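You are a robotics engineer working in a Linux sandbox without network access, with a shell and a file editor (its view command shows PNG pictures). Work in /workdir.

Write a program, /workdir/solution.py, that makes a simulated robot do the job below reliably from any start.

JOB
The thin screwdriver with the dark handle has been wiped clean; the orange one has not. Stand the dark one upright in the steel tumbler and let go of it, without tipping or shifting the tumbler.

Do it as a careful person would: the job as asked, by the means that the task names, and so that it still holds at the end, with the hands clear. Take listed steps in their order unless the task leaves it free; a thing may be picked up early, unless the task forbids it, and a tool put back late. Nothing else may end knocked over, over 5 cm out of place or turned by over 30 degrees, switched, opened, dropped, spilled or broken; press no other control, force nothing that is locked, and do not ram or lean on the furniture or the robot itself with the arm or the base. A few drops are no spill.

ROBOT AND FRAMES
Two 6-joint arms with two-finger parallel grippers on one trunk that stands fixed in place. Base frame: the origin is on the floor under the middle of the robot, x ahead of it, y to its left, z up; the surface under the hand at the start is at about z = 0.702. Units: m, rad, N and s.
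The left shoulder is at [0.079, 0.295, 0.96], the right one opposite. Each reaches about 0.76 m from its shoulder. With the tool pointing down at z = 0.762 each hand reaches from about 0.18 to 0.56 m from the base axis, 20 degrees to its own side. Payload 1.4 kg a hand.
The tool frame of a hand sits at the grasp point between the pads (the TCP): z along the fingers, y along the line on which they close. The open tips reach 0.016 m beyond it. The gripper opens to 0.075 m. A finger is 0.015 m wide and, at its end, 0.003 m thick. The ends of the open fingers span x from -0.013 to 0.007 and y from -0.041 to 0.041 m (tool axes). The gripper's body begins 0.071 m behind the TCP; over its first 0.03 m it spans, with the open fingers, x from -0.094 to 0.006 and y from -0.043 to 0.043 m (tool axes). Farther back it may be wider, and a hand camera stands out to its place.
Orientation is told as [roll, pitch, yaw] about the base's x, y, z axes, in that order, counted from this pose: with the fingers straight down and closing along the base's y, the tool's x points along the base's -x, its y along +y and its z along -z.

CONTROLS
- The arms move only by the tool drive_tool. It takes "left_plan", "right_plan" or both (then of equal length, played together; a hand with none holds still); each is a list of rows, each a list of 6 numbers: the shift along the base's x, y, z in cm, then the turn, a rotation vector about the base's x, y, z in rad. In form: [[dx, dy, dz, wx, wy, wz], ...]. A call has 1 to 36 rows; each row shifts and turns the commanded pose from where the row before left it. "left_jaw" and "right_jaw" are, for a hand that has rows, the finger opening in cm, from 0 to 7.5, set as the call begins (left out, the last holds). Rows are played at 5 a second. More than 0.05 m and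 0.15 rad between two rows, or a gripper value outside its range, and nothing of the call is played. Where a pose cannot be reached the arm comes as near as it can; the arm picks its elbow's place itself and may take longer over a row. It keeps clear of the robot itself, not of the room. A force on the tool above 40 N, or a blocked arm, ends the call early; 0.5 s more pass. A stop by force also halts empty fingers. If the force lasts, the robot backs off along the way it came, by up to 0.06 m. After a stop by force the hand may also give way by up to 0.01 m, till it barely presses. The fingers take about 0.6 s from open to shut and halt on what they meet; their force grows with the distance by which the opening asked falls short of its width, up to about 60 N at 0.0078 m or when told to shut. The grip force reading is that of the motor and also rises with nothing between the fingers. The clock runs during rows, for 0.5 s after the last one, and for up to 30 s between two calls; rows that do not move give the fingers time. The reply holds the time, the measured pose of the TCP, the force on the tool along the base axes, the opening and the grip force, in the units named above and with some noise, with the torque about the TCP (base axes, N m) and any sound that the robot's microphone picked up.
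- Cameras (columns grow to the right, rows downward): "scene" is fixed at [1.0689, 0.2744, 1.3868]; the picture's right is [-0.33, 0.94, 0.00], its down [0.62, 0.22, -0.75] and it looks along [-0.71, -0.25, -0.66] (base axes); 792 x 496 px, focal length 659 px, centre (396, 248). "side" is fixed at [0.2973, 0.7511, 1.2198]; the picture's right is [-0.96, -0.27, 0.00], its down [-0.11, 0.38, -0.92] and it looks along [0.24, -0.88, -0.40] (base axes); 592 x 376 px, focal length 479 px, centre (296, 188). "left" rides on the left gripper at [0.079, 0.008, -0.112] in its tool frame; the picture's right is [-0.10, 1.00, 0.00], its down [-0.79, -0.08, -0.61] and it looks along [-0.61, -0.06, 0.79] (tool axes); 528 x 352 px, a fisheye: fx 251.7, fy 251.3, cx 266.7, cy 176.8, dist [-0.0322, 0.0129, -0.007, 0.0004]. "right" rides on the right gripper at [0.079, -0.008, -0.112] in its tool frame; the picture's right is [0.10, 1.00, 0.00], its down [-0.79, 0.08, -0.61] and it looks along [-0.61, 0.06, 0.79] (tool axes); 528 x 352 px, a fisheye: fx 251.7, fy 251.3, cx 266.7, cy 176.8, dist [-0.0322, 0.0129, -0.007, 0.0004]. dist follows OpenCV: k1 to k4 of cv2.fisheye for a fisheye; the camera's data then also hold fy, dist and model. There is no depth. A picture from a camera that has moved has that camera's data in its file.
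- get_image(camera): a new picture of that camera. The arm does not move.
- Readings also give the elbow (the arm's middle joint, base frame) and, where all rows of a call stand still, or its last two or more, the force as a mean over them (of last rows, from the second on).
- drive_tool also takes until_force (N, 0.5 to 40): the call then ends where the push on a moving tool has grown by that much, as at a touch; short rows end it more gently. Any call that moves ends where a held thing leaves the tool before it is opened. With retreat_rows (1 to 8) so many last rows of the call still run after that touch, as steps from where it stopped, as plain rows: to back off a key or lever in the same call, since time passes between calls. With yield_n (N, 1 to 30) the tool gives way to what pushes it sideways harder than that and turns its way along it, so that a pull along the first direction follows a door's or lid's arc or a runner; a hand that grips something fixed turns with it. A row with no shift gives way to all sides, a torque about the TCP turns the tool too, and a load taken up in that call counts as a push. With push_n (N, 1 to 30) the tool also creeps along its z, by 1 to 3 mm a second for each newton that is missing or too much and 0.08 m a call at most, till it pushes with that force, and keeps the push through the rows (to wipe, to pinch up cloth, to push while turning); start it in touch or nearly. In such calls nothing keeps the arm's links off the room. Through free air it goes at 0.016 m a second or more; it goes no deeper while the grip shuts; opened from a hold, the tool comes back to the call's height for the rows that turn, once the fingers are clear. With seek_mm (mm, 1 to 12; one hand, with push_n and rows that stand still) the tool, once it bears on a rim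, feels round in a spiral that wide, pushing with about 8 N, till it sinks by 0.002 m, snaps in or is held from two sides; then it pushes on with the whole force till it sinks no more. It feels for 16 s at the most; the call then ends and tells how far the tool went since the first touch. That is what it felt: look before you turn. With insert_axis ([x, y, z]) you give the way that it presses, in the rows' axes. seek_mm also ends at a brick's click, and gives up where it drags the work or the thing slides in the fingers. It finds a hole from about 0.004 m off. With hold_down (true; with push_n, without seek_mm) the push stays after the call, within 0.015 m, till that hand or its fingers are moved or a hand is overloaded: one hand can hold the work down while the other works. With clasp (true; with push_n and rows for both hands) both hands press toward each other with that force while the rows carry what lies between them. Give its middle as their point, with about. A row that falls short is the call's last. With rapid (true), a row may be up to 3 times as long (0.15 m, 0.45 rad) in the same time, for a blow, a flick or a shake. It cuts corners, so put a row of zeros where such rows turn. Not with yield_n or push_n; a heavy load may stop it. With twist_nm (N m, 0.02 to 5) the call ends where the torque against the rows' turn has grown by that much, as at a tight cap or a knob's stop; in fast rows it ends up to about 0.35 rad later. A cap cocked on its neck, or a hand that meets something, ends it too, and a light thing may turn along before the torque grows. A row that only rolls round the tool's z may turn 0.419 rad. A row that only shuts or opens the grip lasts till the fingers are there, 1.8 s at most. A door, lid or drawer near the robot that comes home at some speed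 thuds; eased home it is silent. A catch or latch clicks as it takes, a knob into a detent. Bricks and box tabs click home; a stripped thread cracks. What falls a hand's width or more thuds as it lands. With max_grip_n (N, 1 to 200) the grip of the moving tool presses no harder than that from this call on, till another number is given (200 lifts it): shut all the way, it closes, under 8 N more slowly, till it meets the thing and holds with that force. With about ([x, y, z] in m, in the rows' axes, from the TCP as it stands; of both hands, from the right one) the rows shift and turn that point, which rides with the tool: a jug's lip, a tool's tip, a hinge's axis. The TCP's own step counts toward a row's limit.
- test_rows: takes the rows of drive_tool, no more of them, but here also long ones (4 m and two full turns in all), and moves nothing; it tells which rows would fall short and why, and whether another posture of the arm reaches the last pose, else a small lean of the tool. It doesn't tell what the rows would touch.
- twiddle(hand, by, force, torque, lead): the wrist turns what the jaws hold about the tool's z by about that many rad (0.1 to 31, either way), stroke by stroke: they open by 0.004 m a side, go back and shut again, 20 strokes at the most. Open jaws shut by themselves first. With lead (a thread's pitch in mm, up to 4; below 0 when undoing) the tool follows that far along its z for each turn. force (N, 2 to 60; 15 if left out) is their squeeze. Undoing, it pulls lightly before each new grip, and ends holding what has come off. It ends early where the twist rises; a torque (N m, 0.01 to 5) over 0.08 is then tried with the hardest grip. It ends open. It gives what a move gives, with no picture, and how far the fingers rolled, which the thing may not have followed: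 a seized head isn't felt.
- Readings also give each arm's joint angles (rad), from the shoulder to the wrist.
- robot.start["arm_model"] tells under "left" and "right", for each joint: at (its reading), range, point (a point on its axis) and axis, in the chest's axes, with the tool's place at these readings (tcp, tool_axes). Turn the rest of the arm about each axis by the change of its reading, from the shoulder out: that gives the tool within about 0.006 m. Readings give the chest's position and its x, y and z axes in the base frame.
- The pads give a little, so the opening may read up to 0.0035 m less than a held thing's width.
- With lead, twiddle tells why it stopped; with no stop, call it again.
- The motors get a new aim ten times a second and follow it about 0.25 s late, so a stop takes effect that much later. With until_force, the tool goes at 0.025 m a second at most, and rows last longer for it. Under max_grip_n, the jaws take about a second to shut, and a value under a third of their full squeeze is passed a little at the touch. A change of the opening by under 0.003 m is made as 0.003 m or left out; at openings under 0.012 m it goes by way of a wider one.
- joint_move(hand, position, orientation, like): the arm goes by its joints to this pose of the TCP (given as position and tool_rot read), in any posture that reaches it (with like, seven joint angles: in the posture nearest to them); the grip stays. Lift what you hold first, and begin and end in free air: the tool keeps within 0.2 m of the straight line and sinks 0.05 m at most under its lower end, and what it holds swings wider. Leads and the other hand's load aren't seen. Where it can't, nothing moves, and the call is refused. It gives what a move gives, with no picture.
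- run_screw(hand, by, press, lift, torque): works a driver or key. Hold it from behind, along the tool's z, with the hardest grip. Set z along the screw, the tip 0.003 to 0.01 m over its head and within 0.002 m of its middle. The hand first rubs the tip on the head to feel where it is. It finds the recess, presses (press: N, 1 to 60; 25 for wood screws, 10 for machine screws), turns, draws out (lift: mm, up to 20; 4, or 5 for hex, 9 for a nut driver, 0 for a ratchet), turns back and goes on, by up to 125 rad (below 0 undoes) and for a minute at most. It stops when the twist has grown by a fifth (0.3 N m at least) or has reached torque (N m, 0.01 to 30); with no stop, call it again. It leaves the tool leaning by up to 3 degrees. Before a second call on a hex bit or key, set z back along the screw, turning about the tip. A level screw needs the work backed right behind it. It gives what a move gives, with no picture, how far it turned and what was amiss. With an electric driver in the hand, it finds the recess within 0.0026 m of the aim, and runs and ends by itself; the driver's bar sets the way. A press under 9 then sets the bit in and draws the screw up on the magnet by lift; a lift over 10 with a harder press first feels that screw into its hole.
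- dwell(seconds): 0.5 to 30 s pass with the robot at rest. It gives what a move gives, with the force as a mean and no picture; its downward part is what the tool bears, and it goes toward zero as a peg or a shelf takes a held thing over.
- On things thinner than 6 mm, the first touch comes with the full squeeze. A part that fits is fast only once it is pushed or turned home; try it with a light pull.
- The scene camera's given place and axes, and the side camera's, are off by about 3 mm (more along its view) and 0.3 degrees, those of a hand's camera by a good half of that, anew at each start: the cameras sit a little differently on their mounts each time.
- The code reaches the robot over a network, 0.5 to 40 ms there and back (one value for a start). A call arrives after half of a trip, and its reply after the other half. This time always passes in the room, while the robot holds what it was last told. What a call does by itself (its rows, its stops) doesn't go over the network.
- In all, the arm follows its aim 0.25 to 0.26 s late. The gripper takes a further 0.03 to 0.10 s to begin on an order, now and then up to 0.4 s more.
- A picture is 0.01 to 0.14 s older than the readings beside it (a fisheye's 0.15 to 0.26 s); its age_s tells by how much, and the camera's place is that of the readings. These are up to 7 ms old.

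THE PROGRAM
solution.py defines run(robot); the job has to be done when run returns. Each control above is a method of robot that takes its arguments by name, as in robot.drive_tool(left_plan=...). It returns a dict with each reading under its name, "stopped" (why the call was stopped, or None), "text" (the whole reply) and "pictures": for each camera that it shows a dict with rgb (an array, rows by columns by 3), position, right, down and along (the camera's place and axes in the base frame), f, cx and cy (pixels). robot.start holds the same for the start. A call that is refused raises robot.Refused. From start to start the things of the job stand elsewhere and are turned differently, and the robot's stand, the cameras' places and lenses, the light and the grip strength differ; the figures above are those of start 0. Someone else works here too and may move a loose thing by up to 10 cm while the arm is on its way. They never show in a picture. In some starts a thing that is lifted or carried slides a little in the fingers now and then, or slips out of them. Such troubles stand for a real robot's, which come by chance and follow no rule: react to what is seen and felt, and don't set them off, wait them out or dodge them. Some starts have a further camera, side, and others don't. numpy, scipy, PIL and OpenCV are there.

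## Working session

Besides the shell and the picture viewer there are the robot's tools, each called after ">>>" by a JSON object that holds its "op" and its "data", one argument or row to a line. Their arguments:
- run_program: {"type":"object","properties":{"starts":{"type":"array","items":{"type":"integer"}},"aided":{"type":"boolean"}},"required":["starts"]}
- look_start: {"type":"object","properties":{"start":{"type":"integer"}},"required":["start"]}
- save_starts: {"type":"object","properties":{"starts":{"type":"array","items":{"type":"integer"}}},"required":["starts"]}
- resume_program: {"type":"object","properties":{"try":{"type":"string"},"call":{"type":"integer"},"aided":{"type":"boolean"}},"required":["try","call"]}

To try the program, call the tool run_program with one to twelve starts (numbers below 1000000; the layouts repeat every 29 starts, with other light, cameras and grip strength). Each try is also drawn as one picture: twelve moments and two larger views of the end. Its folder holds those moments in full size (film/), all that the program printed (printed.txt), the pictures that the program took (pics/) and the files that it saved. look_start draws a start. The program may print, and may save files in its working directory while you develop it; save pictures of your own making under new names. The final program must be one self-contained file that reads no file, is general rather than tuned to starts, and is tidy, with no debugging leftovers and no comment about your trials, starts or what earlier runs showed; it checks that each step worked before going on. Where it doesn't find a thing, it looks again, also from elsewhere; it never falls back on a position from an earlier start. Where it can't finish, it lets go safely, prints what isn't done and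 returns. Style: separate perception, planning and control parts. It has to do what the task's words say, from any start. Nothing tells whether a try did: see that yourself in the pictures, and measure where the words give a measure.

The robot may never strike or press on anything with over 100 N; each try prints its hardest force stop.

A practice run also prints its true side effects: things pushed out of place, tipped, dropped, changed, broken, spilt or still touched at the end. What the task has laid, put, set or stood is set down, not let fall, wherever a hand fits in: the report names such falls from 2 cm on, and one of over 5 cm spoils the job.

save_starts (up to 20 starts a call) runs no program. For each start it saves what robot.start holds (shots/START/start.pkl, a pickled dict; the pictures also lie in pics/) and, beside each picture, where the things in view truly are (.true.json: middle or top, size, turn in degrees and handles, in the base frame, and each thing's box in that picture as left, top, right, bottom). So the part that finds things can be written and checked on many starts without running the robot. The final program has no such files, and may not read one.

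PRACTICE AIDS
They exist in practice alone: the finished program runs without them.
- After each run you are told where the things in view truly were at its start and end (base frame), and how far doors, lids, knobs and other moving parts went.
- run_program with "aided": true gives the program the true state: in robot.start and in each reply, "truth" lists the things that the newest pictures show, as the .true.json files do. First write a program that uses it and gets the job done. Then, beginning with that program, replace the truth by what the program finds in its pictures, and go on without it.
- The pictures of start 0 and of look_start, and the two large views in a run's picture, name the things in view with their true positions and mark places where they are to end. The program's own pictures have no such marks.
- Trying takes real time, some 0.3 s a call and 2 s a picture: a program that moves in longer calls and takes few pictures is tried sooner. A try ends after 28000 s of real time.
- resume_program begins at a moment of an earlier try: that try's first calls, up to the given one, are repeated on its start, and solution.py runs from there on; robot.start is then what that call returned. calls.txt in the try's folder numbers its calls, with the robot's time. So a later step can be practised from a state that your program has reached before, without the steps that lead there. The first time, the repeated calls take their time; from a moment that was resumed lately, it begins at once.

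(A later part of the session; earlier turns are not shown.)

```bash
cd /workdir && sed -n 275,325p src/b_perc.py; echo -----; cat inj.py m1.py devwrap.py dev.sh runstat.py
```

```text
    glow = np.exp(red - np.median(red[grey])) * (1 - np.exp(-warmth))
    orange = np.clip((glow - 0.8) / 0.3, 0, 1) * (warmth > 0.25) * (yellowness < 0.7 * warmth)
    brown = np.clip((warmth - 0.02) / 0.1, 0, 1) * np.clip((0.6 - warmth) / 0.1, 0, 1)
    brown *= np.clip((0.25 + 1.2 * warmth - yellowness) / 0.1, 0, 1)
    brown *= 1 - cv2.dilate(orange, np.ones((5, 5), np.uint8))
    return np.stack([red, brown * seen, orange * seen, seen], -1).astype(np.float32)


def driver_likeness(cues, step, slack, least_seen):
    """For each pixel, how well a screwdriver with its middle there and its tip to the right fits."""
    red, brown, _, seen = (np.ascontiguousarray(cue) for cue in np.moveaxis(cues, -1, 0))

    def smooth(image, length, width):
        return cv2.blur(image, (2 * round(length / step / 2) + 1, 2 * round(width / step / 2) + 1))

    def flanks(image, distance):
        return shifted(image, 0, distance / step), shifted(image, 0, -distance / step)

    def stretch(image, start, end):
        return shifted(smooth(image, end - start, 0), (start + end) / 2 / step, 0)

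    line = smooth(red, 0.005, 0)
    covered = seen * np.minimum(*flanks(seen, 0.005))
    ridge = np.clip((line - np.maximum(*flanks(line, 0.004))) / 0.25, -0.2, 1) * covered
    bar = smooth(brown, 0, 0.009) - np.mean(flanks(smooth(brown, 0, 0.005), 0.0135), 0)
    hump = smooth(red, 0.005, 0.009) - np.mean(flanks(smooth(red, 0.005, 0.003), 0.0115), 0)
    bar = 0.75 * bar + 0.25 * np.clip(hump / 0.3, -1, 1) * smooth(brown, 0, 0.009)
    butt, tip = -DRIVER_LENGTH / 2, DRIVER_LENGTH / 2
    collar = butt + HANDLE_LENGTH
    overhang = np.maximum(stretch(bar, butt - 0.018, butt - 0.002), 0)
    overhang += np.maximum(stretch(bar, collar + 0.002, collar + 0.018) - 0.2, 0)
    handle = stretch(bar, butt, collar) - 0.2 * overhang
    shaft = stretch(ridge, collar, tip) / np.maximum(stretch(covered, collar, tip), least_seen)
    shaft -= 0.2 * np.maximum(stretch(ridge, tip + 0.002, tip + 0.018), 0)
    shaft = cv2.dilate(shaft, np.ones((2 * slack + 1, 1), np.uint8))
    return 0.3 * (handle + shaft) + 0.4 * np.minimum(handle, shaft)


def best_driver_fit(cues, points, step, yaws, slack, least_seen, allowed):
    """The best fit over all pixels of a top-down grid and the given yaws."""
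    size = len(cues)
    middle = ((size - 1) / 2,) * 2
    best = None
    for yaw in yaws:
        matrix = cv2.getRotationMatrix2D(middle, np.degrees(yaw), 1)
        likeness = driver_likeness(cv2.warpAffine(cues, matrix, (size, size)), step, slack, least_seen)
        mask = cv2.warpAffine(allowed, matrix, (size, size))
        _, score, _, (column, row) = cv2.minMaxLoc(likeness, mask)
        if best is None or score > best.score:
            offset = (column - middle[0]) * heading(yaw) + (row - middle[1]) * heading(yaw + np.pi / 2)
            best = Lying(points[size // 2, size // 2] + step * offset, wrap(yaw), score)
-----

def _inject(spy, S, note, G):
    import os, re
    n = int(re.findall(r"\d+", os.getcwd())[-1]) if re.findall(r"\d+", os.getcwd()) else 0
    robot = S["robot"]
    seed = int(abs(robot.start["pictures"]["scene"]["position"][0]) * 1e6) + 7
    rnd = np.random.default_rng(seed)
    mode = MODES[seed % len(MODES)]
    note("INJECT", mode, os.getcwd())
    done = set()
    def once(key):
        if key in done: return False
        done.add(key); note("INJECTING", key); return True
    def off(lo=0.04): return rnd.uniform(lo, 0.1) * heading(rnd.uniform(0, 6.28))
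    def drop(arm):
        arm.set_jaws(0.03, 3); arm.set_jaws(0, 3)
    def loosen(arm, by):
        w = arm.opening
        arm.set_jaws(w + by, 1); arm.set_jaws(0, 3)
    if "driver" in mode:
        def f(r, self):
            if once("driver"): self.lying = Lying(self.lying.middle + off(), self.lying.yaw + rnd.uniform(-.5, .5), 0.9)
        spy(Job, "locate", f)
    if "late" in mode:
        def f(r, self, *a):
            if once("late"): self.lying = Lying(self.lying.middle + off(), self.lying.yaw + rnd.uniform(-.3, .3), 0.9)
        spy(Job, "look_at_driver", f)
    if "blind" in mode:
        def f(r, self, half, *a):
            if half < 0.2 and once("blind"): self.lying = Lying(self.lying.middle + 0.45 * off(), self.lying.yaw, 0.9)
        spy(Job, "look_at_driver", f)
    if "tumblerA" in mode:
        def f(self, *a):
            if once("tumblerA"): self.world.rim = self.world.rim + off()
        spy(Job, "look_at_tumbler", None, f)
    if "tumblerB" in mode:
        def f(r, self, *a):
            if once("tumblerB"): self.world.rim = self.world.rim + off(0.01)
        spy(Job, "look_at_hold", lambda r, self, *a: S.update(k=S.get("k", 0) + 1) or (S["k"] == 2 and f(r, self)))
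    if "dropA" in mode:
        spy(Job, "look_at_hold", lambda r, self, *a: once("dropA") and drop(self.arm))
    if "dropB" in mode:
        spy(Job, "look_at_tumbler", lambda r, self, *a: once("dropB") and drop(self.arm))
    if "dropC" in mode:
        spy(Job, "set_in", None, lambda self, *a: once("dropC") and drop(self.arm))
    if "swing" in mode:
        def f(r, self, *a):
            if once("swing"):
                arm = self.arm
                arm.play(np.zeros((2, 6)), **{arm.hand + "_jaw": 0.0, "max_grip_n": float(GRIP[seed % len(GRIP)])})
                arm.play([[0, 0, .5, 0, 0, 0], [0, 0, -.5, 0, 0, 0]] * 2 + [[0] * 6])
                arm.play(np.zeros((5, 6)), **{arm.hand + "_jaw": 0.0, "max_grip_n": 200.0})
        spy(Job, "look_at_hold", f)
    if "lost" in mode:
        old = Rig.viewpoints
        def vp(self):
            for i, v in enumerate(old(self)):
                if i >= 2 or "lost" in done: yield v
            done.add("lost")
        Rig.viewpoints = vp
DEV["inject"] = _inject
GRIP = [1, 1.5, 2]
MODES = ["driver dropA", "late dropB", "tumblerA dropC", "blind tumblerB", "swing driver", "lost swing", "dropB tumblerB"]
DEV["noside"] = True


import pickle as _pickle, traceback as _tb, builtins as _b, functools as _ft
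DEV = {}
_run = run
def run(robot):
    np.set_printoptions(precision=3, suppress=True, linewidth=200)
    out = open("notes.txt", "w")
    log = [("start", {}, robot.start)]
    start = dict(robot.start)
    if DEV.get("noside"):
        start["pictures"] = {k: v for k, v in start["pictures"].items() if k != "side"}
    class Proxy:
        Refused = robot.Refused
        def __getattr__(self, name):
            def call(**kw):
                r = getattr(robot, name)(**kw)
                log.append((name, kw, r))
                if name == "drive_tool" and (r["stopped"] or "short" in r["text"] or "sound" in r["text"]):
                    _b.print("  #%d" % (len(log) - 1), [l for l in r["text"].split("\n") if not l.startswith(("left_", "right_", "chest"))], file=out)
                return r
            return call
    Proxy.start = start
    global note, print
    def note(*a):
        _b.print("#%d" % (len(log) - 1), *a, file=out); out.flush()
    def print(*a):
        note("PRINT", *a)
        if not str(a[0]).startswith("Done"): _b.print(*a)
    G = globals(); undo = []; est = []
    def spy(owner, name, after=None, before=None):
        old = owner[name] if isinstance(owner, dict) else getattr(owner, name)
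        @_ft.wraps(old)
        def new(*a, **k):
            if before: before(*a, **k)
            r = old(*a, **k)
            if after: after(r, *a, **k)
            return r
        put = (lambda v: owner.__setitem__(name, v)) if isinstance(owner, dict) else (lambda v: setattr(owner, name, v))
        put(new); undo.append(lambda: put(old))
    S = {"robot": robot}
    def look_after(v, self, *a, **k):
        after = self.true_pose(); b = S["pose"]
        note("   look", self.hand, "FAILED" if v is None else (np.round((after[0] - b[0]) * 1000, 1), np.round(np.degrees(rotation_vector(after[1] @ b[1].T)), 1)))
        est.append((len(log) - 1, self.hand, self.kinematics.error.copy(), None if v is None else (v.position, v.axes)))
    spy(Arm, "look", look_after, lambda self, *a, **k: S.update(pose=self.true_pose()))
    spy(Arm, "step", lambda r, self, tcp, tool, drop: note("      step h%.1f drop %.1f sank %.1f" % (1000 * (self.true_pose()[0][2] - tcp[2]), 1000 * drop, 1000 * r)))
    spy(Arm, "touch_down", lambda r, self, tcp, tool: (note("touch", np.round(1000 * (self.true_pose()[0] - tcp), 1)), S.update(goal=(tcp, tool))))
    spy(Arm, "unload", lambda r, self: note("unloaded", np.round(1000 * (self.true_pose()[0] - S["goal"][0]), 1), "rose %.1f" % (1000 * (self.true_pose()[0][2] - S["z"]))), lambda self: S.update(z=self.true_pose()[0][2]))
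    spy(G, "find_tumbler", lambda r, v, *a: note("   tumbler", r[0], "%.2f" % r[1], "hand" if v.fisheye else v.rgb.shape[1]))
    spy(G, "find_driver", lambda r, v, *a: note("   driver", r.middle, "%.1f %.2f" % (np.degrees(r.yaw), r.score), "hand" if v.fisheye else v.rgb.shape[1]))
    spy(World, "follow_orange", lambda r, self, v: note("   orange", self.orange[3::7, :2].tolist().__len__(), np.round(self.orange[3::7, :2], 3).tolist()))
    spy(G, "plan_pick", lambda r, *a, **k: note("pick", r and (r.hand, round(r.cost, 2), "lean %.0f" % np.degrees(np.arcsin(r.grip.tool[0, 2])), r.to_turn)))
    spy(G, "plan_lay_down", lambda r, *a, **k: note("spot", r))
    spy(G, "fit_held", lambda r, h, *a: note("held lean %.1f -> %.1f" % (np.degrees(h.lean), np.degrees(r.lean)), "pinch %.1f -> %.1f" % (-1000 * h.butt[0] / h.direction[0], -1000 * r.butt[0] / r.direction[0]), "y %.1f" % (1000 * r.butt[1])))
    def rim_after(r, e, guess, reach):
        extra = ""
        job = S.get("job")
        if e.view.fisheye and job.held is not None:
            tcp, tool = job.arm.true_pose(); tip = tcp + tool @ job.held.point(DRIVER_LENGTH); d = tool @ job.held.direction
            at = tip + d * (r[0][2] - tip[2]) / d[2]
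            extra = "tip %.1f z %.1f axis@rim %.1f" % (1000 * np.linalg.norm((tip - r[0])[:2]), 1000 * (tip[2] - r[0][2] + 0.091), 1000 * np.linalg.norm((at - r[0])[:2]))
        note("rim", np.round(1000 * (r[0] - guess), 1), "%.2f" % r[1], extra)
    spy(G, "fit_rim", rim_after)
    spy(G, "stands_in_tumbler", lambda r, *a: note("stands", r))
    spy(Job, "do", None, lambda self: S.update(job=self))
    for n in ("locate", "pick_up", "lay_down", "stand_in_tumbler", "set_in", "seen_standing", "give_up"):
        spy(Job, n, None, lambda *a, n=n, **k: note("==", n))
    spy(Job, "close_on_handle", lambda r, self: note("width", self.arm.opening))
    if "inject" in DEV: DEV["inject"](spy, S, note, G)
    try:
        _run(Proxy())
    except Exception:
        _b.print(_tb.format_exc()[-300:]); _b.print(_tb.format_exc(), file=out)
    finally:
        for u in undo[::-1]: u()
        out.close()
        _pickle.dump((log, est), open("log.pkl", "wb"))
cd /workdir; sh build.sh; cat lib.py devwrap.py $@ > solution.py; python -c "import solution"
import sys,glob,re,pickle,numpy as np
for f in sorted(glob.glob(f'runs/{sys.argv[1]}/notes.txt')):
    t=open(f).read(); out=[f.split('/')[1][4:]]
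    out.append('picks '+','.join(m[0][0]+m[1]+('T' if m[2]=='True' else '') for m in re.findall(r"pick \('(\w+)', .*?'lean (-?\d+)', (\w+)",t)))
    out.append('touch '+','.join(m.split()[-1] for m in re.findall(r"touch \[(.*?) *\]",t)))
    out.append('held '+','.join(f'{float(b)-float(a):.0f}/{float(d):.0f}' for a,b,c,d in re.findall(r"held lean (\S+) -> (\S+) pinch (\S+) -> (\S+)",t)))
    out.append('rose '+','.join(re.findall(r"rose (\S+)",t)))
    out.append('rim '+' '.join(f'{s}:{a}' for s,a in re.findall(r"rim \[.*?\] (\S+) tip .* axis@rim (\S+)",t)))
    out.append(' '.join(re.findall(r"stands (\w+)",t)))
    log=pickle.load(open(f.replace('notes.txt','log.pkl'),'rb'))[0]
    T=[{x['name']:x for x in r['truth']} for n,k,r in log if 'truth' in r]
    if T:
        s=[d['thin screwdriver'] for d in T if 'thin screwdriver' in d][-1]; u=[np.array(d['steel tumbler']['centre']) for d in T if 'steel tumbler' in d]
        off=np.linalg.norm((np.array(s['centre'])-u[-1])[:2])
        out.append('z %.4f off %.1f shift %.1f'%(s['centre'][2],1000*off,1000*np.linalg.norm(u[-1]-u[0])))
    out+=[x[:60] for x in re.findall(r"(?:PRINT Setback: |PRINT |INJECTING )((?!Done).*)",t)]
    if 'FAILED' in t: out.append('lookfail %d'%t.count('FAILED'))
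    print(' | '.join(out))
```

```bash
cd /workdir && python runstat.py '015_*' 2>&1 | cut -c1-600; ls
```

```text
start3015 | picks r0T,r25 | touch 2.5,2.8,2.7,1. | held 0/21,-2/21,0/22 | rose 2.1 | rim 0.36:22.2 0.49:32.2 | True in | z 0.7790 off 22.4 shift 0.0 | driver | no hand can take the screwdriver where it lies. | swing
start3016 | picks l25,l15,l-10T,r20,l25 | touch 3.4 | held -3/21,3/22,0/22 | rose  | rim 0.51:19.4 | False False False False False False False False False False | z 0.7180 off 187.0 shift 0.0 | tumblerA | dropC | the left hand felt nothing where it should touch down. | the screwdriver has slipped out of the fingers. | the screwdriver is not where it was seen. | the screwdriver is not where it was seen. | the screwdriver is not where it was seen. | the screwdriver is not where it was seen. | the dark screwdriver is not to be seen on the table. | Not done: the dark screwdriver is not seen standi
start3017 | picks r-40T,r20 | touch 1.6,1.7,1.8,-0.1 | held -2/19,2/19,-2/19,0/20,2/19,-2/17 | rose 2.5 | rim 0.40:19.2 0.37:28.7 | True in | z 0.7780 off 24.2 shift 0.0 | blind | tumblerB | the tumbler has been moved. | lookfail 2
start3018 | picks r20 | touch 2.9 | held 0/22,0/22,0/20 | rose  | rim 0.39:17.6 | False False False False False False False False False False False False | z 0.7090 off 61.5 shift 0.0 | tumblerA | dropC | the right hand felt nothing where it should touch down. | the screwdriver has slipped out of the fingers. | no hand can take the screwdriver where it lies. | no hand can take the screwdriver where it lies. | no hand can take the screwdriver where it lies. | no hand can take the screwdriver where it lies. | no hand can take the screwdriver where it lies. | no hand can take the screwdriver wher
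start3019 | picks r25 | touch 2.5 | held 0/21 | rose  | rim  |  | z 0.7090 off 77.3 shift 0.0 | dropB | the screwdriver has slipped out of the fingers. | no hand can take the screwdriver where it lies. | no hand can take the screwdriver where it lies. | no hand can take the screwdriver where it lies. | no hand can take the screwdriver where it lies. | no hand can take the screwdriver where it lies. | no hand can take the screwdriver where it lies. | no hand can take the screwdriver where it lies. | Not done: the dark screwdriver is not seen standing in the t
start3020 | picks r10T,r30T,r20,r15 | touch 2.,1.6,4.4,5.7,0.4 | held 0/20,0/21,0/22,0/21 | rose 0.9 | rim 0.54:27.9 0.47:30.2 | True in | z 0.7780 off 23.2 shift 0.0 | driver | the chosen grip no longer suits the way things lie. | dropA | the screwdriver has slipped out of the fingers.
start3021 | picks l-40T,r20,r20 | touch 2.,2.,1.1,0.4,-1.1 | held 0/21,-2/22,2/21,0/21 | rose 1.9 | rim 0.34:22.9 0.28:26.7 | True in | z 0.7790 off 23.3 shift 1.0 | driver | dropA | the screwdriver has slipped out of the fingers.
start3022 | picks r-10T,r20 | touch 5.6,5.5,5.8,2. | held 0/23,0/22,0/23 | rose 0.9 | rim 0.34:22.3 0.39:26.1 | True in | z 0.7780 off 24.1 shift 0.0 | swing
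start3023 | picks r0T,r0T,r20,r20 | touch 4.,4.1,3.8,1.8 | held -2/30,2/29,0/29,0/29,0/30,0/29 | rose 1.1 | rim 0.34:20.9 0.39:30.5 | True in | z 0.7780 off 24.0 shift 0.0 | blind | the right hand met something on its way down. | the right arm was stopped: stopped in row 3 (right hand): th | tumblerB | the tumbler has been moved.
start3024 | picks l10 | touch 1.7,-2.5 | held 0/19,0/19,-4/20,0/18 | rose 2.6 | rim 0.29:21.1 0.44:24.8 | True in | z 0.7790 off 23.3 shift 0.0 | driver | swing
start3025 | picks r15,r-20T,r20,r20 | touch -1.3,-1.1,-1.3,-1.7,0.8 | held 0/20,2/19,0/19,-2/19 | rose 1.0 | rim 0.29:18.7 0.45:32.0 | True in | z 0.7790 off 25.2 shift 0.0 | driver | the chosen grip no longer suits the way things lie. | dropA | the screwdriver has slipped out of the fingers.
start3026 | picks r40T,l30T,l20,l-40T,r20 | touch 0.2,0.1,1.2,3.5,3.2,3.3,0.9 | held 0/20,0/22,0/23,0/23 | rose 1.4 | rim 0.40:22.0 0.39:27.0 | True in | z 0.7800 off 25.0 shift 0.0 | late | there is no clear way for the right arm. | dropB | the screwdriver has slipped out of the fingers.
brief.py
build.sh
cache
closeups.py
common.py
dev.sh
devwrap.py
ed.py
edge_dev.py
exp_rel.py
hover.py
inhand.py
inj.py
kin.py
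lib.py
m1.py
mont.py
moves.py
o1.txt
o2.txt
pics
reg.py
rows.py
runs
runstat.py
shots
show.py
solution.py
src
src_v1
start0
states.py
states2.py
summ.py
t_cache.py
t_close.py
t_held.py
t_perc.py
t_plan.py
t_reg.py
t_reg2.py
t_rim.py
t_stand.py
t_start.py
tlog.py
v_fin.py
v_fit.py
v_fix.py
v_rim.py
v_states.py
view
```

```bash
cd /workdir && cat moves.py rows.py show.py; ls runs | tail -14; grep -v "tumbler \[\|orange\|driver \[" runs/015_start3016/notes.txt | sed -n 1,75p | cut -c1-170
```

```text
import sys,glob,pickle,numpy as np
for f in sorted(glob.glob(f'runs/{sys.argv[1]}/log.pkl')):
    log=pickle.load(open(f,'rb'))[0]; prev={}; out=[]; w={}
    for i,(n,kw,r) in enumerate(log):
        for h in ('left','right'): w[h]=r.get(h+'_grip_width',w.get(h))
        for x in [x for x in r.get('truth',[]) if 'screwdriver' in x['name'] or 'tumbler' in x['name']]:
            c=np.array(x['centre']); k=x['name']
            if k in prev and np.linalg.norm(c-prev[k])>0.003 and (k!='thin screwdriver' or min(w.values())>0.02): out.append((i,k,np.round((c-prev[k])*1000).tolist()))
            prev[k]=c
    print(f.split('/')[1],out[:6])
import pickle,sys,numpy as np
log,est=pickle.load(open(f'runs/{sys.argv[1]}/log.pkl','rb'))[:2]
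np.set_printoptions(precision=1,suppress=True,linewidth=220)
for i in range(int(sys.argv[2]),min(len(log),int(sys.argv[3])+1)):
    n,kw,r=log[i]
    if n=='drive_tool':
        h='right' if 'right_plan' in kw else 'left'
        d={x['name']:x for x in r.get('truth',[])}; s=d.get('thin screwdriver')
        rows=np.array(kw[h+'_plan']); print(i,len(rows),rows[:,:3].sum(0)*10,kw.get(h+'_jaw',''),'->',np.array(r[h+'_position'])*1000,(np.array(r[h+'_tool_rot'])*1000).astype(int),r[h+'_force'],r[h+'_grip_width'],*([s['centre'],s['tilt'],s['foot_top_z'][0]] if s else []))
import sys,glob,cv2,numpy as np
from common import grid
run=sys.argv[1]; pat=sys.argv[2:]
fs=sorted(f for p in pat for f in glob.glob(f'runs/{run}/pics/{p}.png'))
ims=[]
for f in fs:
    im=cv2.imread(f); im=cv2.resize(im,(528,352),interpolation=cv2.INTER_AREA); cv2.putText(im,f.split('/')[-1][:-4],(4,16),0,0.55,(0,255,255),1); ims.append(im)
cv2.imwrite('view/show.png',grid(ims,3)); print(len(fs))
014_start3013
014_start3014
015_start3015
015_start3016
015_start3017
015_start3018
015_start3019
015_start3020
015_start3021
015_start3022
015_start3023
015_start3024
015_start3025
015_start3026
#0 INJECT tumblerA dropC /workdir/runs/015_start3016
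#0    look left (array([ 6.4, 11.8, -0.9]), array([3. , 2.2, 4.1]))
#0    look right (array([ 4.7,  6.4, -4. ]), array([ 1.8,  0.5, -0.6]))
#0 == locate
#0 == pick_up
#0 pick ('left', np.float64(0.68), 'lean 25', False)
#6    look left (array([ 1.9, -4. ,  0.9]), array([-0.2,  0.4, -0.2]))
#11    look left (array([ 0.2, -0.9,  1.3]), array([ 0.1,  0.1, -0.1]))
#13       step h16.0 drop 12.8 sank 15.6
#14       step h11.8 drop 5.0 sank 4.1
#15       step h11.7 drop 3.0 sank 0.1
#16       step h7.9 drop 3.0 sank 3.9
#17       step h2.9 drop 3.0 sank 5.0
#18       step h2.5 drop 3.0 sank 0.3
#19       step h2.6 drop 3.0 sank -0.1
#20 touch [-1.2  1.5  3.4]
#21    look left (array([-0.5, -1.5, -0.3]), array([-0.1, -0.1, -0.2]))
#22 width 0.0144
#25 == stand_in_tumbler
#26    look left (array([-0.7,  0.7, -1.1]), array([0.1, 0.2, 0. ]))
#27 held lean 25.2 -> 22.2 pinch 20.8 -> 20.8 y -2.5
#27 INJECTING tumblerA
#31    look left (array([-6.8, -3.1, -2.3]), array([-0.4,  0.6, -0.3]))
#35    look left (array([-0.2,  0.1, -1.8]), array([ 0. ,  0.3, -0.1]))
#36 held lean 22.2 -> 25.2 pinch 20.8 -> 21.8 y -1.5
#43 held lean 25.2 -> 25.2 pinch 21.8 -> 21.8 y -2.0
#43 INJECTING dropC
#45 == set_in
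#46       step h106.3 drop 20.0 sank 13.0
#47       step h86.1 drop 20.0 sank 20.2
#48       step h64.1 drop 20.0 sank 22.0
#49       step h45.3 drop 20.0 sank 18.8
#50       step h27.4 drop 16.3 sank 17.9
#51 rim [-1.1  0.2 -1.7] 0.51 tip 9.1 z 29.1 axis@rim 19.4
#52       step h20.9 drop 11.6 sank 8.2
#53       step h10.9 drop 7.4 sank 10.0
#54       step h9.0 drop 3.0 sank 1.9
#55       step h4.4 drop 3.0 sank 4.6
#56       step h0.3 drop 3.0 sank 4.1
#57       step h-1.2 drop 3.0 sank 1.5
#58       step h-4.0 drop 3.0 sank 2.8
#59       step h-7.4 drop 3.0 sank 3.4
#60       step h-12.4 drop 3.0 sank 5.0
#61       step h-16.5 drop 3.0 sank 4.1
#64 PRINT Setback: the left hand felt nothing where it should touch down.
#65 PRINT Setback: the screwdriver has slipped out of the fingers.
#65 == seen_standing
#68    look left (array([1.5, 2.5, 2.4]), array([-0.3, -0.3,  0.2]))
#71 rim [-0.9  0.4  2.9] 0.46 
#71 rim [1.9 2.6 9.7] 0.41 
#71 stands False
#74    look left (array([-2.1,  0.6,  3.7]), array([ 0.3, -0.2,  0. ]))
#77 rim [ 1.1  1.5 -2.9] 0.38 
#77 rim [-1.7 -2.8  3.7] 0.41 
#77 stands False
#77 == locate
#82    look right (array([-0.2, -0.3,  2.3]), array([ 0.3,  0.2, -0.1]))
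#87    look left (array([ 4.6,  0.5, -0.8]), array([-0. , -0.4,  0.4]))
#92    look right (array([ 1.5,  1.4, -0.5]), array([-0.1, -0.2,  0. ]))
#97    look left (array([ 3.1,  2.7, -0.3]), array([ 0.2, -0.2,  0.2]))
#102    look right (array([-1.3,  2.8, -1.2]), array([ 0.7, -0.5, -0.2]))
#108    look left (array([ 1.2, -7.7,  1.7]), array([-0.7,  0.1, -0.5]))
#108 == pick_up
#108 pick ('left', np.float64(1.45), 'lean 15', False)
#112    look left (array([-2. ,  1.5,  0.6]), array([ 0.5, -0.1,  0.2]))
#113 PRINT Setback: the screwdriver is not where it was seen.
#113 == seen_standing
#117    look left (array([-1.4,  1.2, -9.1]), array([ 0.2,  0.7, -0.4]))
#120 rim [ 1.6 -1.4 -3.4] 0.47 
#120 rim [ 1.1 -1.6  2.6] 0.41 
#120 stands False
#123    look left (array([-0.5,  0.1,  3.6]), array([ 0. , -0.4, -0.1]))
#126 rim [ 2.1  1.9 -3.4] 0.35 
#126 rim [ 1.1 -1.6  2.6] 0.41 
#126 stands False
```

```bash
cd /workdir && python rows.py 015_start3016 42 52 | cut -c1-220; python rows.py 015_start3018 40 56 | cut -c1-220; ls runs/015_start3016 runs/015_start3016/film; python moves.py '015_*'
```

```text
44 3 [0. 0. 0.] 3.0 -> [727.   69.5 972.6] [ -314 -1257  -119] [-0.8, -0.2, 1.2] 0.0301 [0.74, 0.221, 0.718] 60 0.698
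45 3 [0. 0. 0.] 0 -> [726.7  69.5 972.5] [ -313 -1253  -120] [-6.8, 1.6, -0.4] 0.0 [0.74, 0.221, 0.718] 60 0.698
46 5 [ -0.1   0.1 -20. ]  -> [727.4  69.1 958.9] [ -316 -1261  -117] [-2.9, 0.7, 2.4] 0.0 [0.74, 0.221, 0.718] 60 0.698
47 5 [ -0.6   0.2 -20. ]  -> [727.9  68.8 940.3] [ -318 -1262  -115] [-0.3, -0.4, 2.0] 0.0 [0.74, 0.221, 0.718] 60 0.698
48 5 [ -0.8   0.2 -20. ]  -> [726.1  69.8 917.4] [ -314 -1255  -118] [-7.0, 1.7, 0.4] 0.0 [0.74, 0.221, 0.718] 60 0.698
49 5 [  0.1  -0.1 -20. ]  -> [727.7  68.9 898.6] [ -313 -1253  -120] [-0.8, -0.2, 1.5] 0.0 [0.74, 0.221, 0.718] 60 0.698
50 4 [ -0.8   0.2 -16.3]  -> [726.4  68.8 881.5] [ -309 -1252  -127] [-3.6, 0.4, 2.4] 0.0 [0.74, 0.221, 0.718] 60 0.698
52 3 [ -0.2   0.9 -11.6]  -> [726.5  69.1 872.8] [ -311 -1257  -126] [0.8, -0.5, 1.7] 0.0 [0.74, 0.221, 0.718] 60 0.698
40 3 [0. 0. 0.] 3.0 -> [626.5 -60.1 961.1] [  715 -1231  -201] [-2.9, -0.7, 1.2] 0.0304 [0.597, -0.067, 0.709] 180 0.702
41 3 [0. 0. 0.] 0 -> [626.6 -60.  961.2] [  715 -1231  -202] [-2.0, -0.5, 0.6] 0.0 [0.597, -0.067, 0.709] 180 0.702
42 5 [ -0.    0.4 -20. ]  -> [627.6 -59.4 945.3] [  731 -1239  -216] [-0.5, -0.2, 1.4] 0.0 [0.597, -0.067, 0.709] 180 0.702
43 5 [ -0.8  -0.4 -20. ]  -> [627.3 -59.5 926.1] [  719 -1234  -206] [0.7, 0.8, 2.5] 0.0 [0.597, -0.067, 0.709] 180 0.702
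44 5 [ -0.6  -0.3 -20. ]  -> [626.7 -60.  904.8] [  708 -1227  -195] [1.0, -0.5, 2.1] 0.0 [0.597, -0.067, 0.709] 180 0.702
45 5 [ -0.2  -0.3 -20. ]  -> [626.7 -60.4 885.1] [  708 -1227  -195] [0.2, -0.8, 2.0] 0.0 [0.597, -0.067, 0.709] 180 0.702
46 4 [ -0.4   0.2 -16.3]  -> [626.1 -60.1 868.3] [  705 -1225  -192] [0.1, 0.6, 2.0] 0.0 [0.597, -0.067, 0.709] 180 0.702
48 3 [  0.6  -1.9 -10.6]  -> [626.6 -61.1 858. ] [  693 -1229  -180] [0.4, 0.7, 1.6] 0.0 [0.597, -0.067, 0.709] 180 0.702
49 2 [ 0.5 -1.2 -5.3]  -> [626.7 -62.  851.7] [  689 -1225  -178] [-0.8, -0.3, 1.7] 0.0 [0.597, -0.067, 0.709] 180 0.702
50 2 [ 0.7 -0.9 -3. ]  -> [626.8 -64.  846.9] [  683 -1222  -173] [-1.8, -0.2, 1.7] 0.0 [0.597, -0.067, 0.709] 180 0.702
51 2 [ 0.5  0.2 -3. ]  -> [628.1 -63.5 844.8] [  702 -1232  -192] [-1.7, -0.4, 1.7] 0.0 [0.597, -0.067, 0.709] 180 0.702
52 2 [-0.2 -0.1 -3. ]  -> [628.1 -63.5 842.6] [  707 -1235  -197] [-1.5, 0.2, 2.3] 0.0 [0.597, -0.067, 0.709] 180 0.702
53 2 [-0.4 -0.  -3. ]  -> [627.3 -63.7 838.1] [  700 -1230  -185] [-4.6, -0.1, 4.2] 0.0 [0.597, -0.067, 0.709] 180 0.702
54 2 [ 0.1  0.1 -3. ]  -> [626.6 -63.6 834.8] [  695 -1227  -178] [-1.9, 0.2, 1.5] 0.0 [0.597, -0.067, 0.709] 180 0.702
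55 2 [ 0.4  0.2 -3. ]  -> [625.8 -63.6 829.9] [  686 -1222  -173] [-2.3, -0.3, 2.2] 0.0 [0.597, -0.067, 0.709] 180 0.702
56 2 [ 0.8  0.4 -3. ]  -> [626.3 -64.  826.5] [  693 -1225  -178] [-4.5, -0.1, 2.6] 0.0 [0.597, -0.067, 0.709] 180 0.702
runs/015_start3016:
calls.txt
film
film.png
log.pkl
notes.txt
pics
printed.txt
solution.py

runs/015_start3016/film:
00_0s.png
01_64s.png
02_95s.png
03_138s.png
04_228s.png
05_283s.png
06_393s.png
07_489s.png
08_548s.png
09_655s.png
10_690s.png
11_791s.png
015_start3015 []
015_start3016 [(44, 'thin screwdriver', [-1.0, 166.0, -182.0])]
015_start3017 []
015_start3018 [(40, 'thin screwdriver', [-43.0, -26.0, -191.0])]
015_start3019 [(31, 'thin screwdriver', [8.0, 28.0, -180.0])]
015_start3020 [(84, 'thin screwdriver', [0.0, 0.0, -31.0])]
015_start3021 [(80, 'thin screwdriver', [0.0, 0.0, -31.0])]
015_start3022 []
015_start3023 [(18, 'thin screwdriver', [3.0, -1.0, 0.0])]
015_start3024 []
015_start3025 [(85, 'thin screwdriver', [0.0, 0.0, -36.0])]
015_start3026 [(93, 'thin screwdriver', [1.0, -30.0, -176.0])]
```

View /workdir/runs/015_start3016/film/04_228s.png

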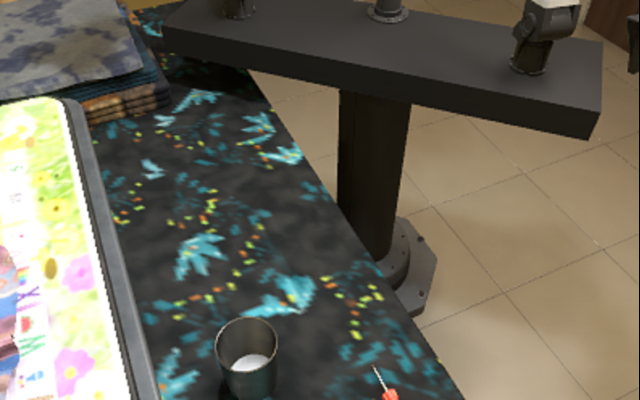

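```bash
cd /workdir && grep -v "tumbler \[\|orange" runs/015_start3023/notes.txt | sed -n 1,45p | cut -c1-260; python rows.py 015_start3023 12 34 | cut -c1-200
```

```text
#0 INJECT blind tumblerB /workdir/runs/015_start3023
#0    look left (array([ 1.6, -4.5, -4.9]), array([ 0.5, -0.4, -2.3]))
#0    look right (array([-6.1,  0.5,  2.8]), array([-0.2, -0.8,  2. ]))
#0 == locate
#0    driver [ 0.442 -0.292  0.709] 35.8 0.93 792
#0    driver [ 0.441 -0.293  0.709] 35.0 0.70 hand
#0    driver [ 0.442 -0.292  0.709] 35.8 0.92 hand
#0 == pick_up
#0 pick ('right', np.float64(3.32), 'lean 0', True)
#6    look right (array([-0.3, -5.9, -0.7]), array([0.8, 0.5, 0.4]))
#7    driver [ 0.443 -0.292  0.709] 36.5 0.95 hand
#12    look right (array([-1.4,  0.4,  1. ]), array([-0.2, -0.3, -0.2]))
#13    driver [ 0.443 -0.291  0.709] 35.8 0.87 hand
#13 INJECTING blind
#14       step h18.4 drop 12.4 sank 12.5
#15       step h16.6 drop 6.2 sank 1.8
#16       step h16.0 drop 5.3 sank 0.6
#17       step h15.5 drop 5.0 sank 0.5
#22 PRINT Setback: the right hand met something on its way down.
#22 == pick_up
#22 pick ('right', np.float64(4.87), 'lean 0', True)
#26    look right (array([-1.2, -1.8, -2.2]), array([-0. ,  0.4, -0.2]))
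#27    driver [ 0.447 -0.293  0.709] 35.8 0.92 hand
#31    look right (array([0.9, 2.4, 0.8]), array([ 0.1, -0.4,  0.3]))
#32    driver [ 0.448 -0.292  0.709] 35.0 0.80 hand
#33       step h26.2 drop 11.8 sank 3.5
#34       step h15.3 drop 10.1 sank 10.9
#35       step h10.4 drop 4.6 sank 4.8
#36       step h7.3 drop 3.0 sank 3.2
#37       step h5.8 drop 3.0 sank 1.4
#38       step h4.0 drop 3.0 sank 1.8
#39       step h4.0 drop 3.0 sank 0.0
#40 touch [ 0.8 -0.3  4. ]
#41    look right (array([-0.1, -0.7,  0.6]), array([ 0.3, -0.1, -0. ]))
#42 width 0.0141
#45 == lay_down
#46 spot Lying(middle=array([ 0.37 , -0.32 ,  0.709]), yaw=np.float64(0.7853981633974483), score=0.0)
#49    look right (array([ 1.1, -1.1,  1.6]), array([0.2, 0.3, 0.1]))
#51       step h36.5 drop 20.0 sank 13.3
#52       step h19.6 drop 15.2 sank 16.9
#53       step h13.1 drop 6.8 sank 6.5
#54       step h9.6 drop 3.6 sank 3.5
#55       step h7.5 drop 3.0 sank 2.1
#56       step h4.5 drop 3.0 sank 2.9
#57       step h4.8 drop 3.0 sank -0.2
14 5 [ 17.7  -8.2 -12.4]  -> [ 429.5 -320.5  731.6] [  0  18 588] [-8.2, -0.3, 1.7] 0.04 [0.447, -0.29, 0.709] 0 0.702
15 4 [10.8 -3.6 -6.2]  -> [ 434.7 -322.8  730.3] [ 16  41 586] [-5.5, 1.4, 4.6] 0.04 [0.447, -0.29, 0.709] 0 0.702
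16 3 [ 8.3 -2.6 -5.3]  -> [ 435.3 -323.6  729.7] [ 33  40 585] [-5.8, 1.7, 6.1] 0.0403 [0.447, -0.29, 0.709] 0 0.702
17 3 [ 7.8 -2.3 -5. ]  -> [ 436. -324.  729.] [ 42  54 585] [-5.8, 1.8, 8.7] 0.0403 [0.447, -0.29, 0.709] 0 0.702
18 2 [ 0.   0.  13.6]  -> [ 438.5 -324.9  730. ] [ 35  47 583] [-2.6, 0.6, 3.4] 0.04 [0.45, -0.291, 0.709] 0 0.702
19 6 [ 0.3  0.  24.7]  -> [ 451.8 -327.1  743.4] [  0   7 583] [0.1, 0.8, -1.9] 0.04 [0.451, -0.292, 0.709] 0 0.702
20 1 [0. 0. 0.]  -> [ 451.8 -327.1  743.4] [  0   5 583] [-0.5, 0.6, -2.3] 0.04 [0.451, -0.292, 0.709] 0 0.702
21 4 [-10.5   1.8   8.8]  -> [ 443.9 -327.9  754.2] [ 22  37 583] [0.9, 1.0, -2.0] 0.04 [0.451, -0.292, 0.709] 0 0.702
22 4 [-4.2  2.5  0.1]  -> [ 442.8 -326.8  755.6] [ 24  40 585] [3.6, 0.5, -1.6] 0.04 [0.451, -0.292, 0.709] 0 0.702
23 1 [0. 0. 0.] 7.5 -> [ 441.7 -326.9  755.4] [ 28  42 584] [3.7, 0.6, -1.6] 0.0751 [0.451, -0.292, 0.709] 0 0.702
24 6 [42.9 40.3 23.4]  -> [ 483.1 -286.8  779.9] [-164    2  590] [-2.6, -0.8, 0.6] 0.0751 [0.451, -0.292, 0.709] 0 0.702
25 1 [0. 0. 0.]  -> [ 483.1 -286.7  779.9] [-164    2  590] [-2.4, -0.4, -1.1] 0.0751 [0.451, -0.292, 0.709] 0 0.702
28 1 [0. 0. 0.] 4.0 -> [ 483.4 -286.7  780.1] [-166    0  590] [-0.9, -0.7, -0.6] 0.04 [0.451, -0.292, 0.709] 0 0.702
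29 9 [-63.2 -23.9 -33.1]  -> [ 420.8 -307.5  745.9] [-182   -3  589] [3.9, 1.1, -2.1] 0.04 [0.451, -0.292, 0.709] 0 0.702
30 1 [0. 0. 0.]  -> [ 420.8 -307.5  745.9] [-182   -3  589] [4.1, 1.4, -1.4] 0.04 [0.451, -0.292, 0.709] 0 0.702
33 4 [ -0.4  -2.  -11.8]  -> [ 422.5 -310.4  742.3] [-187  -12  583] [-3.0, 0.0, 1.8] 0.04 [0.451, -0.292, 0.709] 0 0.702
34 3 [ -1.4  -0.8 -10.1]  -> [ 420.4 -310.7  731. ] [-182   -4  580] [-4.6, -1.1, 2.2] 0.04 [0.451, -0.292, 0.709] 0 0.702
```

```bash
cd /workdir && grep -n "driver \[\|PRINT\|==" runs/015_start3016/notes.txt | sed -n 8,60p | cut -c1-120; ls runs/015_start3016/pics | grep -v json | tr '\n' ' ' | cut -c1-1200; echo; grep -v "tumbler \[\|orange\|step" runs/015_start3023/notes.txt | sed -n 25,50p | cut -c1-360
```

```text
34:#25 == stand_in_tumbler
51:#45 == set_in
68:#64 PRINT Setback: the left hand felt nothing where it should touch down.
69:#65 PRINT Setback: the screwdriver has slipped out of the fingers.
70:#65 == seen_standing
81:#77 == locate
84:#78    driver [ 0.197 -0.464  0.709] -153.5 0.23 792
86:#79    driver [ 0.191 -0.468  0.709] -149.0 0.26 792
89:#82    driver [ 0.52  -0.3    0.709] 134.2 0.42 hand
92:#87    driver [0.517 0.221 0.709] -130.8 0.55 hand
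95:#92    driver [ 0.296 -0.155  0.709] 46.5 0.30 hand
98:#97    driver [0.642 0.387 0.709] 36.3 0.39 hand
101:#102    driver [ 0.345 -0.35   0.709] 99.2 0.29 hand
104:#108    driver [0.758 0.248 0.709] 88.8 0.48 hand
105:#108 == pick_up
111:#113    driver [0.516 0.219 0.709] 47.3 0.38 hand
112:#113 PRINT Setback: the screwdriver is not where it was seen.
113:#113 == seen_standing
124:#126 == locate
127:#127    driver [ 0.063 -0.284  0.709] -133.8 0.25 792
129:#128    driver [ 0.196 -0.464  0.709] -151.3 0.22 792
132:#131    driver [ 0.518 -0.298  0.709] 133.5 0.38 hand
135:#136    driver [0.547 0.254 0.709] -133.5 0.53 hand
138:#141    driver [ 0.296 -0.155  0.709] 45.0 0.30 hand
141:#146    driver [0.643 0.387 0.709] 37.7 0.40 hand
144:#151    driver [0.558 0.085 0.709] 68.5 0.33 hand
147:#156    driver [0.755 0.222 0.709] 85.5 0.38 hand
148:#156 == pick_up
154:#162    driver [0.598 0.274 0.709] 25.8 0.32 hand
155:#162 PRINT Setback: the screwdriver is not where it was seen.
156:#162 == seen_standing
167:#175 == locate
170:#176    driver [ 0.192 -0.467  0.709] -157.3 0.24 792
172:#177    driver [ 0.095 -0.252  0.709] -135.8 0.32 792
175:#180    driver [ 0.519 -0.299  0.709] 134.2 0.42 hand
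178:#185    driver [ 0.652 -0.106  0.709] -46.5 0.52 hand
181:#190    driver [ 0.296 -0.156  0.709] 45.8 0.30 hand
184:#195    driver [0.39  0.11  0.709] -121.5 0.40 hand
187:#200    driver [ 0.345 -0.346  0.709] 99.2 0.29 hand
190:#205    driver [0.757 0.217 0.709] 95.8 0.44 hand
191:#205 == pick_up
197:#212    driver [ 0.537 -0.308  0.709] -84.8 0.19 hand
198:#212 PRINT Setback: the screwdriver is not where it was seen.
199:#212 == seen_standing
210:#225 == locate
213:#226    driver [ 0.192 -0.467  0.709] -150.5 0.23 792
215:#227    driver [ 0.191 -0.468  0.709] -149.0 0.24 792
218:#230    driver [ 0.519 -0.299  0.709] 133.5 0.42 hand
221:#235    driver [0.504 0.211 0.709] 47.0 0.64 hand
224:#240    driver [ 0.296 -0.155  0.709] 45.8 0.31 hand
227:#245    driver [0.39  0.111 0.709] -120.8 0.42 hand
230:#251    driver [0.558 0.085 0.709] 69.3 0.35 hand
233:#256    driver [0.757 0.216 0.709] 93.8 0.40 hand
000_left.png 000_right.png 000_scene.png 000_side.png 008_left.png 009_scene.png 013_left.png 014_scene.png 024_left.png 030_left.png 031_scene.png 036_left.png 041_left.png 042_scene.png 049_left.png 050_scene.png 059_left.png 080_left.png 084_scene.png 088_left.png 092_scene.png 093_scene.png 094_scene.png 098_right.png 104_left.png 110_right.png 116_left.png 122_right.png 129_left.png 134_left.png 135_scene.png 139_left.png 143_scene.png 146_left.png 150_scene.png 151_scene.png 152_scene.png 155_right.png 161_left.png 167_right.png 173_left.png 178_right.png 184_left.png 189_left.png 190_scene.png 194_left.png 197_scene.png 200_left.png 203_scene.png 204_scene.png 205_scene.png 208_right.png 214_left.png 219_right.png 225_left.png 230_right.png 236_left.png 242_right.png 243_scene.png 247_right.png 250_scene.png 253_right.png 256_scene.png 257_scene.png 258_scene.png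 261_right.png 266_left.png 272_right.png 277_left.png 284_right.png 289_left.png 294_left.png 295_scene.png 298_left.png 301_scene.png 305_left.png 308_scene.png 309_scene.png 310_scene.png 313_right.png 318_left.png 324_right.png 329_left.png 334_right.png 340_left.png 

#45 == lay_down
#46 spot Lying(middle=array([ 0.37 , -0.32 ,  0.709]), yaw=np.float64(0.7853981633974483), score=0.0)
#49    look right (array([ 1.1, -1.1,  1.6]), array([0.2, 0.3, 0.1]))
#60 touch [ 1.6 -1.   4.1]
#72 == pick_up
#72 pick ('right', np.float64(0.11), 'lean 20', False)
#76    look right (array([ 2.7,  1.8, -1.1]), array([-0.2,  0.5, -0. ]))
#77    driver [ 0.369 -0.323  0.709] 45.8 0.90 hand
#81    look right (array([-0. ,  1.3,  0.2]), array([ 0.1, -0.1, -0. ]))
#82    driver [ 0.37  -0.322  0.709] 45.0 0.91 hand
  #86 ['time: 135.4', "right joints allow a turn about the tool's z of: [0.175, -4.189]", 'stops so far: 1, the hardest at 40 N', 'stopped in row 3 (right hand): the force on the tool passed its limit at 40 N (the readings are from after the stop); the commanded pose is now the measured one']
#88 PRINT Setback: the right arm was stopped: stopped in row 3 (right hand): the force on the tool passed its limit at 40 N (the readings are from after the stop); the commanded pose is now the measured one.
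#88 == pick_up
#88 pick ('right', np.float64(0.05), 'lean 20', False)
#92    look right (array([ 0.1, -2.2,  0.2]), array([ 0. ,  0.1, -0.3]))
#93    driver [ 0.37  -0.322  0.709] 45.8 0.90 hand
#97    look right (array([0.4, 0.7, 0. ]), array([-0.2, -0.2,  0.1]))
#98    driver [ 0.37  -0.322  0.709] 45.0 0.90 hand
#108 touch [4.1 3.7 3.8]
#109    look right (array([1.4, 2.4, 1. ]), array([ 0.5, -0.6,  0.4]))
#110 width 0.0144
#114 == stand_in_tumbler
#115    look right (array([-2.4, -2.3, -1.6]), array([-0.4,  0.9, -0.5]))
#116 held lean 22.2 -> 20.7 pinch 29.3 -> 30.3 y 0.0
#120    look right (array([-3.4, -7.3, -4.9]), array([-0.9,  0.3,  0.1]))
#121 held lean 20.7 -> 22.2 pinch 30.3 -> 29.3 y 1.0
```

```bash
cd /workdir && python rows.py 015_start3023 78 90 | cut -c1-220; grep -n "step" runs/015_start3023/notes.txt | grep "#8[0-9] "; python show.py 015_start3016 129_left 184_left 236_left
```

```text
78 1 [0. 0. 0.] 4.0 -> [ 347.5 -355.7  772. ] [  -35   323 -2396] [0.5, -0.4, -1.0] 0.04 [0.374, -0.321, 0.709] 0 0.702
79 9 [ -9.9  -8.  -28.8]  -> [ 335.8 -364.2  744.4] [  -18   339 -2388] [0.0, 1.6, 2.3] 0.04 [0.374, -0.321, 0.709] 0 0.702
80 1 [0. 0. 0.]  -> [ 335.7 -364.2  744.4] [  -18   339 -2388] [-1.8, 2.5, 1.6] 0.04 [0.374, -0.321, 0.709] 0 0.702
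83 4 [  0.9   0.1 -12.6]  -> [ 338.4 -365.2  733.9] [  -11   339 -2384] [-2.1, 0.8, 7.4] 0.04 [0.374, -0.321, 0.709] 0 0.702
84 3 [-0.3  0.3 -7.6]  -> [ 343.8 -369.6  730.9] [   14   342 -2382] [-0.5, 0.9, 6.9] 0.04 [0.374, -0.321, 0.709] 0 0.702
85 3 [-2.9  2.7 -6. ]  -> [ 345.2 -369.7  730. ] [   12   347 -2389] [-1.5, 1.2, 11.2] 0.04 [0.374, -0.321, 0.709] 0 0.702
86 3 [-3.4  2.4 -5.4]  -> [ 347.6 -364.8  725.8] [    9   370 -2375] [-0.3, 0.5, 4.4] 0.04 [0.374, -0.321, 0.709] 0 0.702
87 6 [ 0.2 -0.1 28.4]  -> [ 347.  -364.3  751.1] [    2   368 -2377] [1.3, -1.1, -2.6] 0.04 [0.374, -0.321, 0.709] 0 0.702
88 1 [0. 0. 0.]  -> [ 347.  -364.3  751.1] [    2   368 -2377] [1.3, -0.4, -3.5] 0.04 [0.374, -0.321, 0.709] 0 0.702
89 1 [0. 0. 0.] 7.5 -> [ 347.  -364.4  751.1] [    2   368 -2377] [2.1, -0.6, -3.3] 0.0747 [0.374, -0.321, 0.709] 0 0.702
90 7 [-6.9  3.3 19.6]  -> [ 340.2 -364.4  773.8] [  -16   332 -2410] [-2.8, 0.8, 1.7] 0.0747 [0.374, -0.321, 0.709] 0 0.702
82:#83       step h21.2 drop 12.6 sank 10.1
83:#84       step h17.9 drop 7.6 sank 3.3
84:#85       step h16.9 drop 6.0 sank 1.0
3
```

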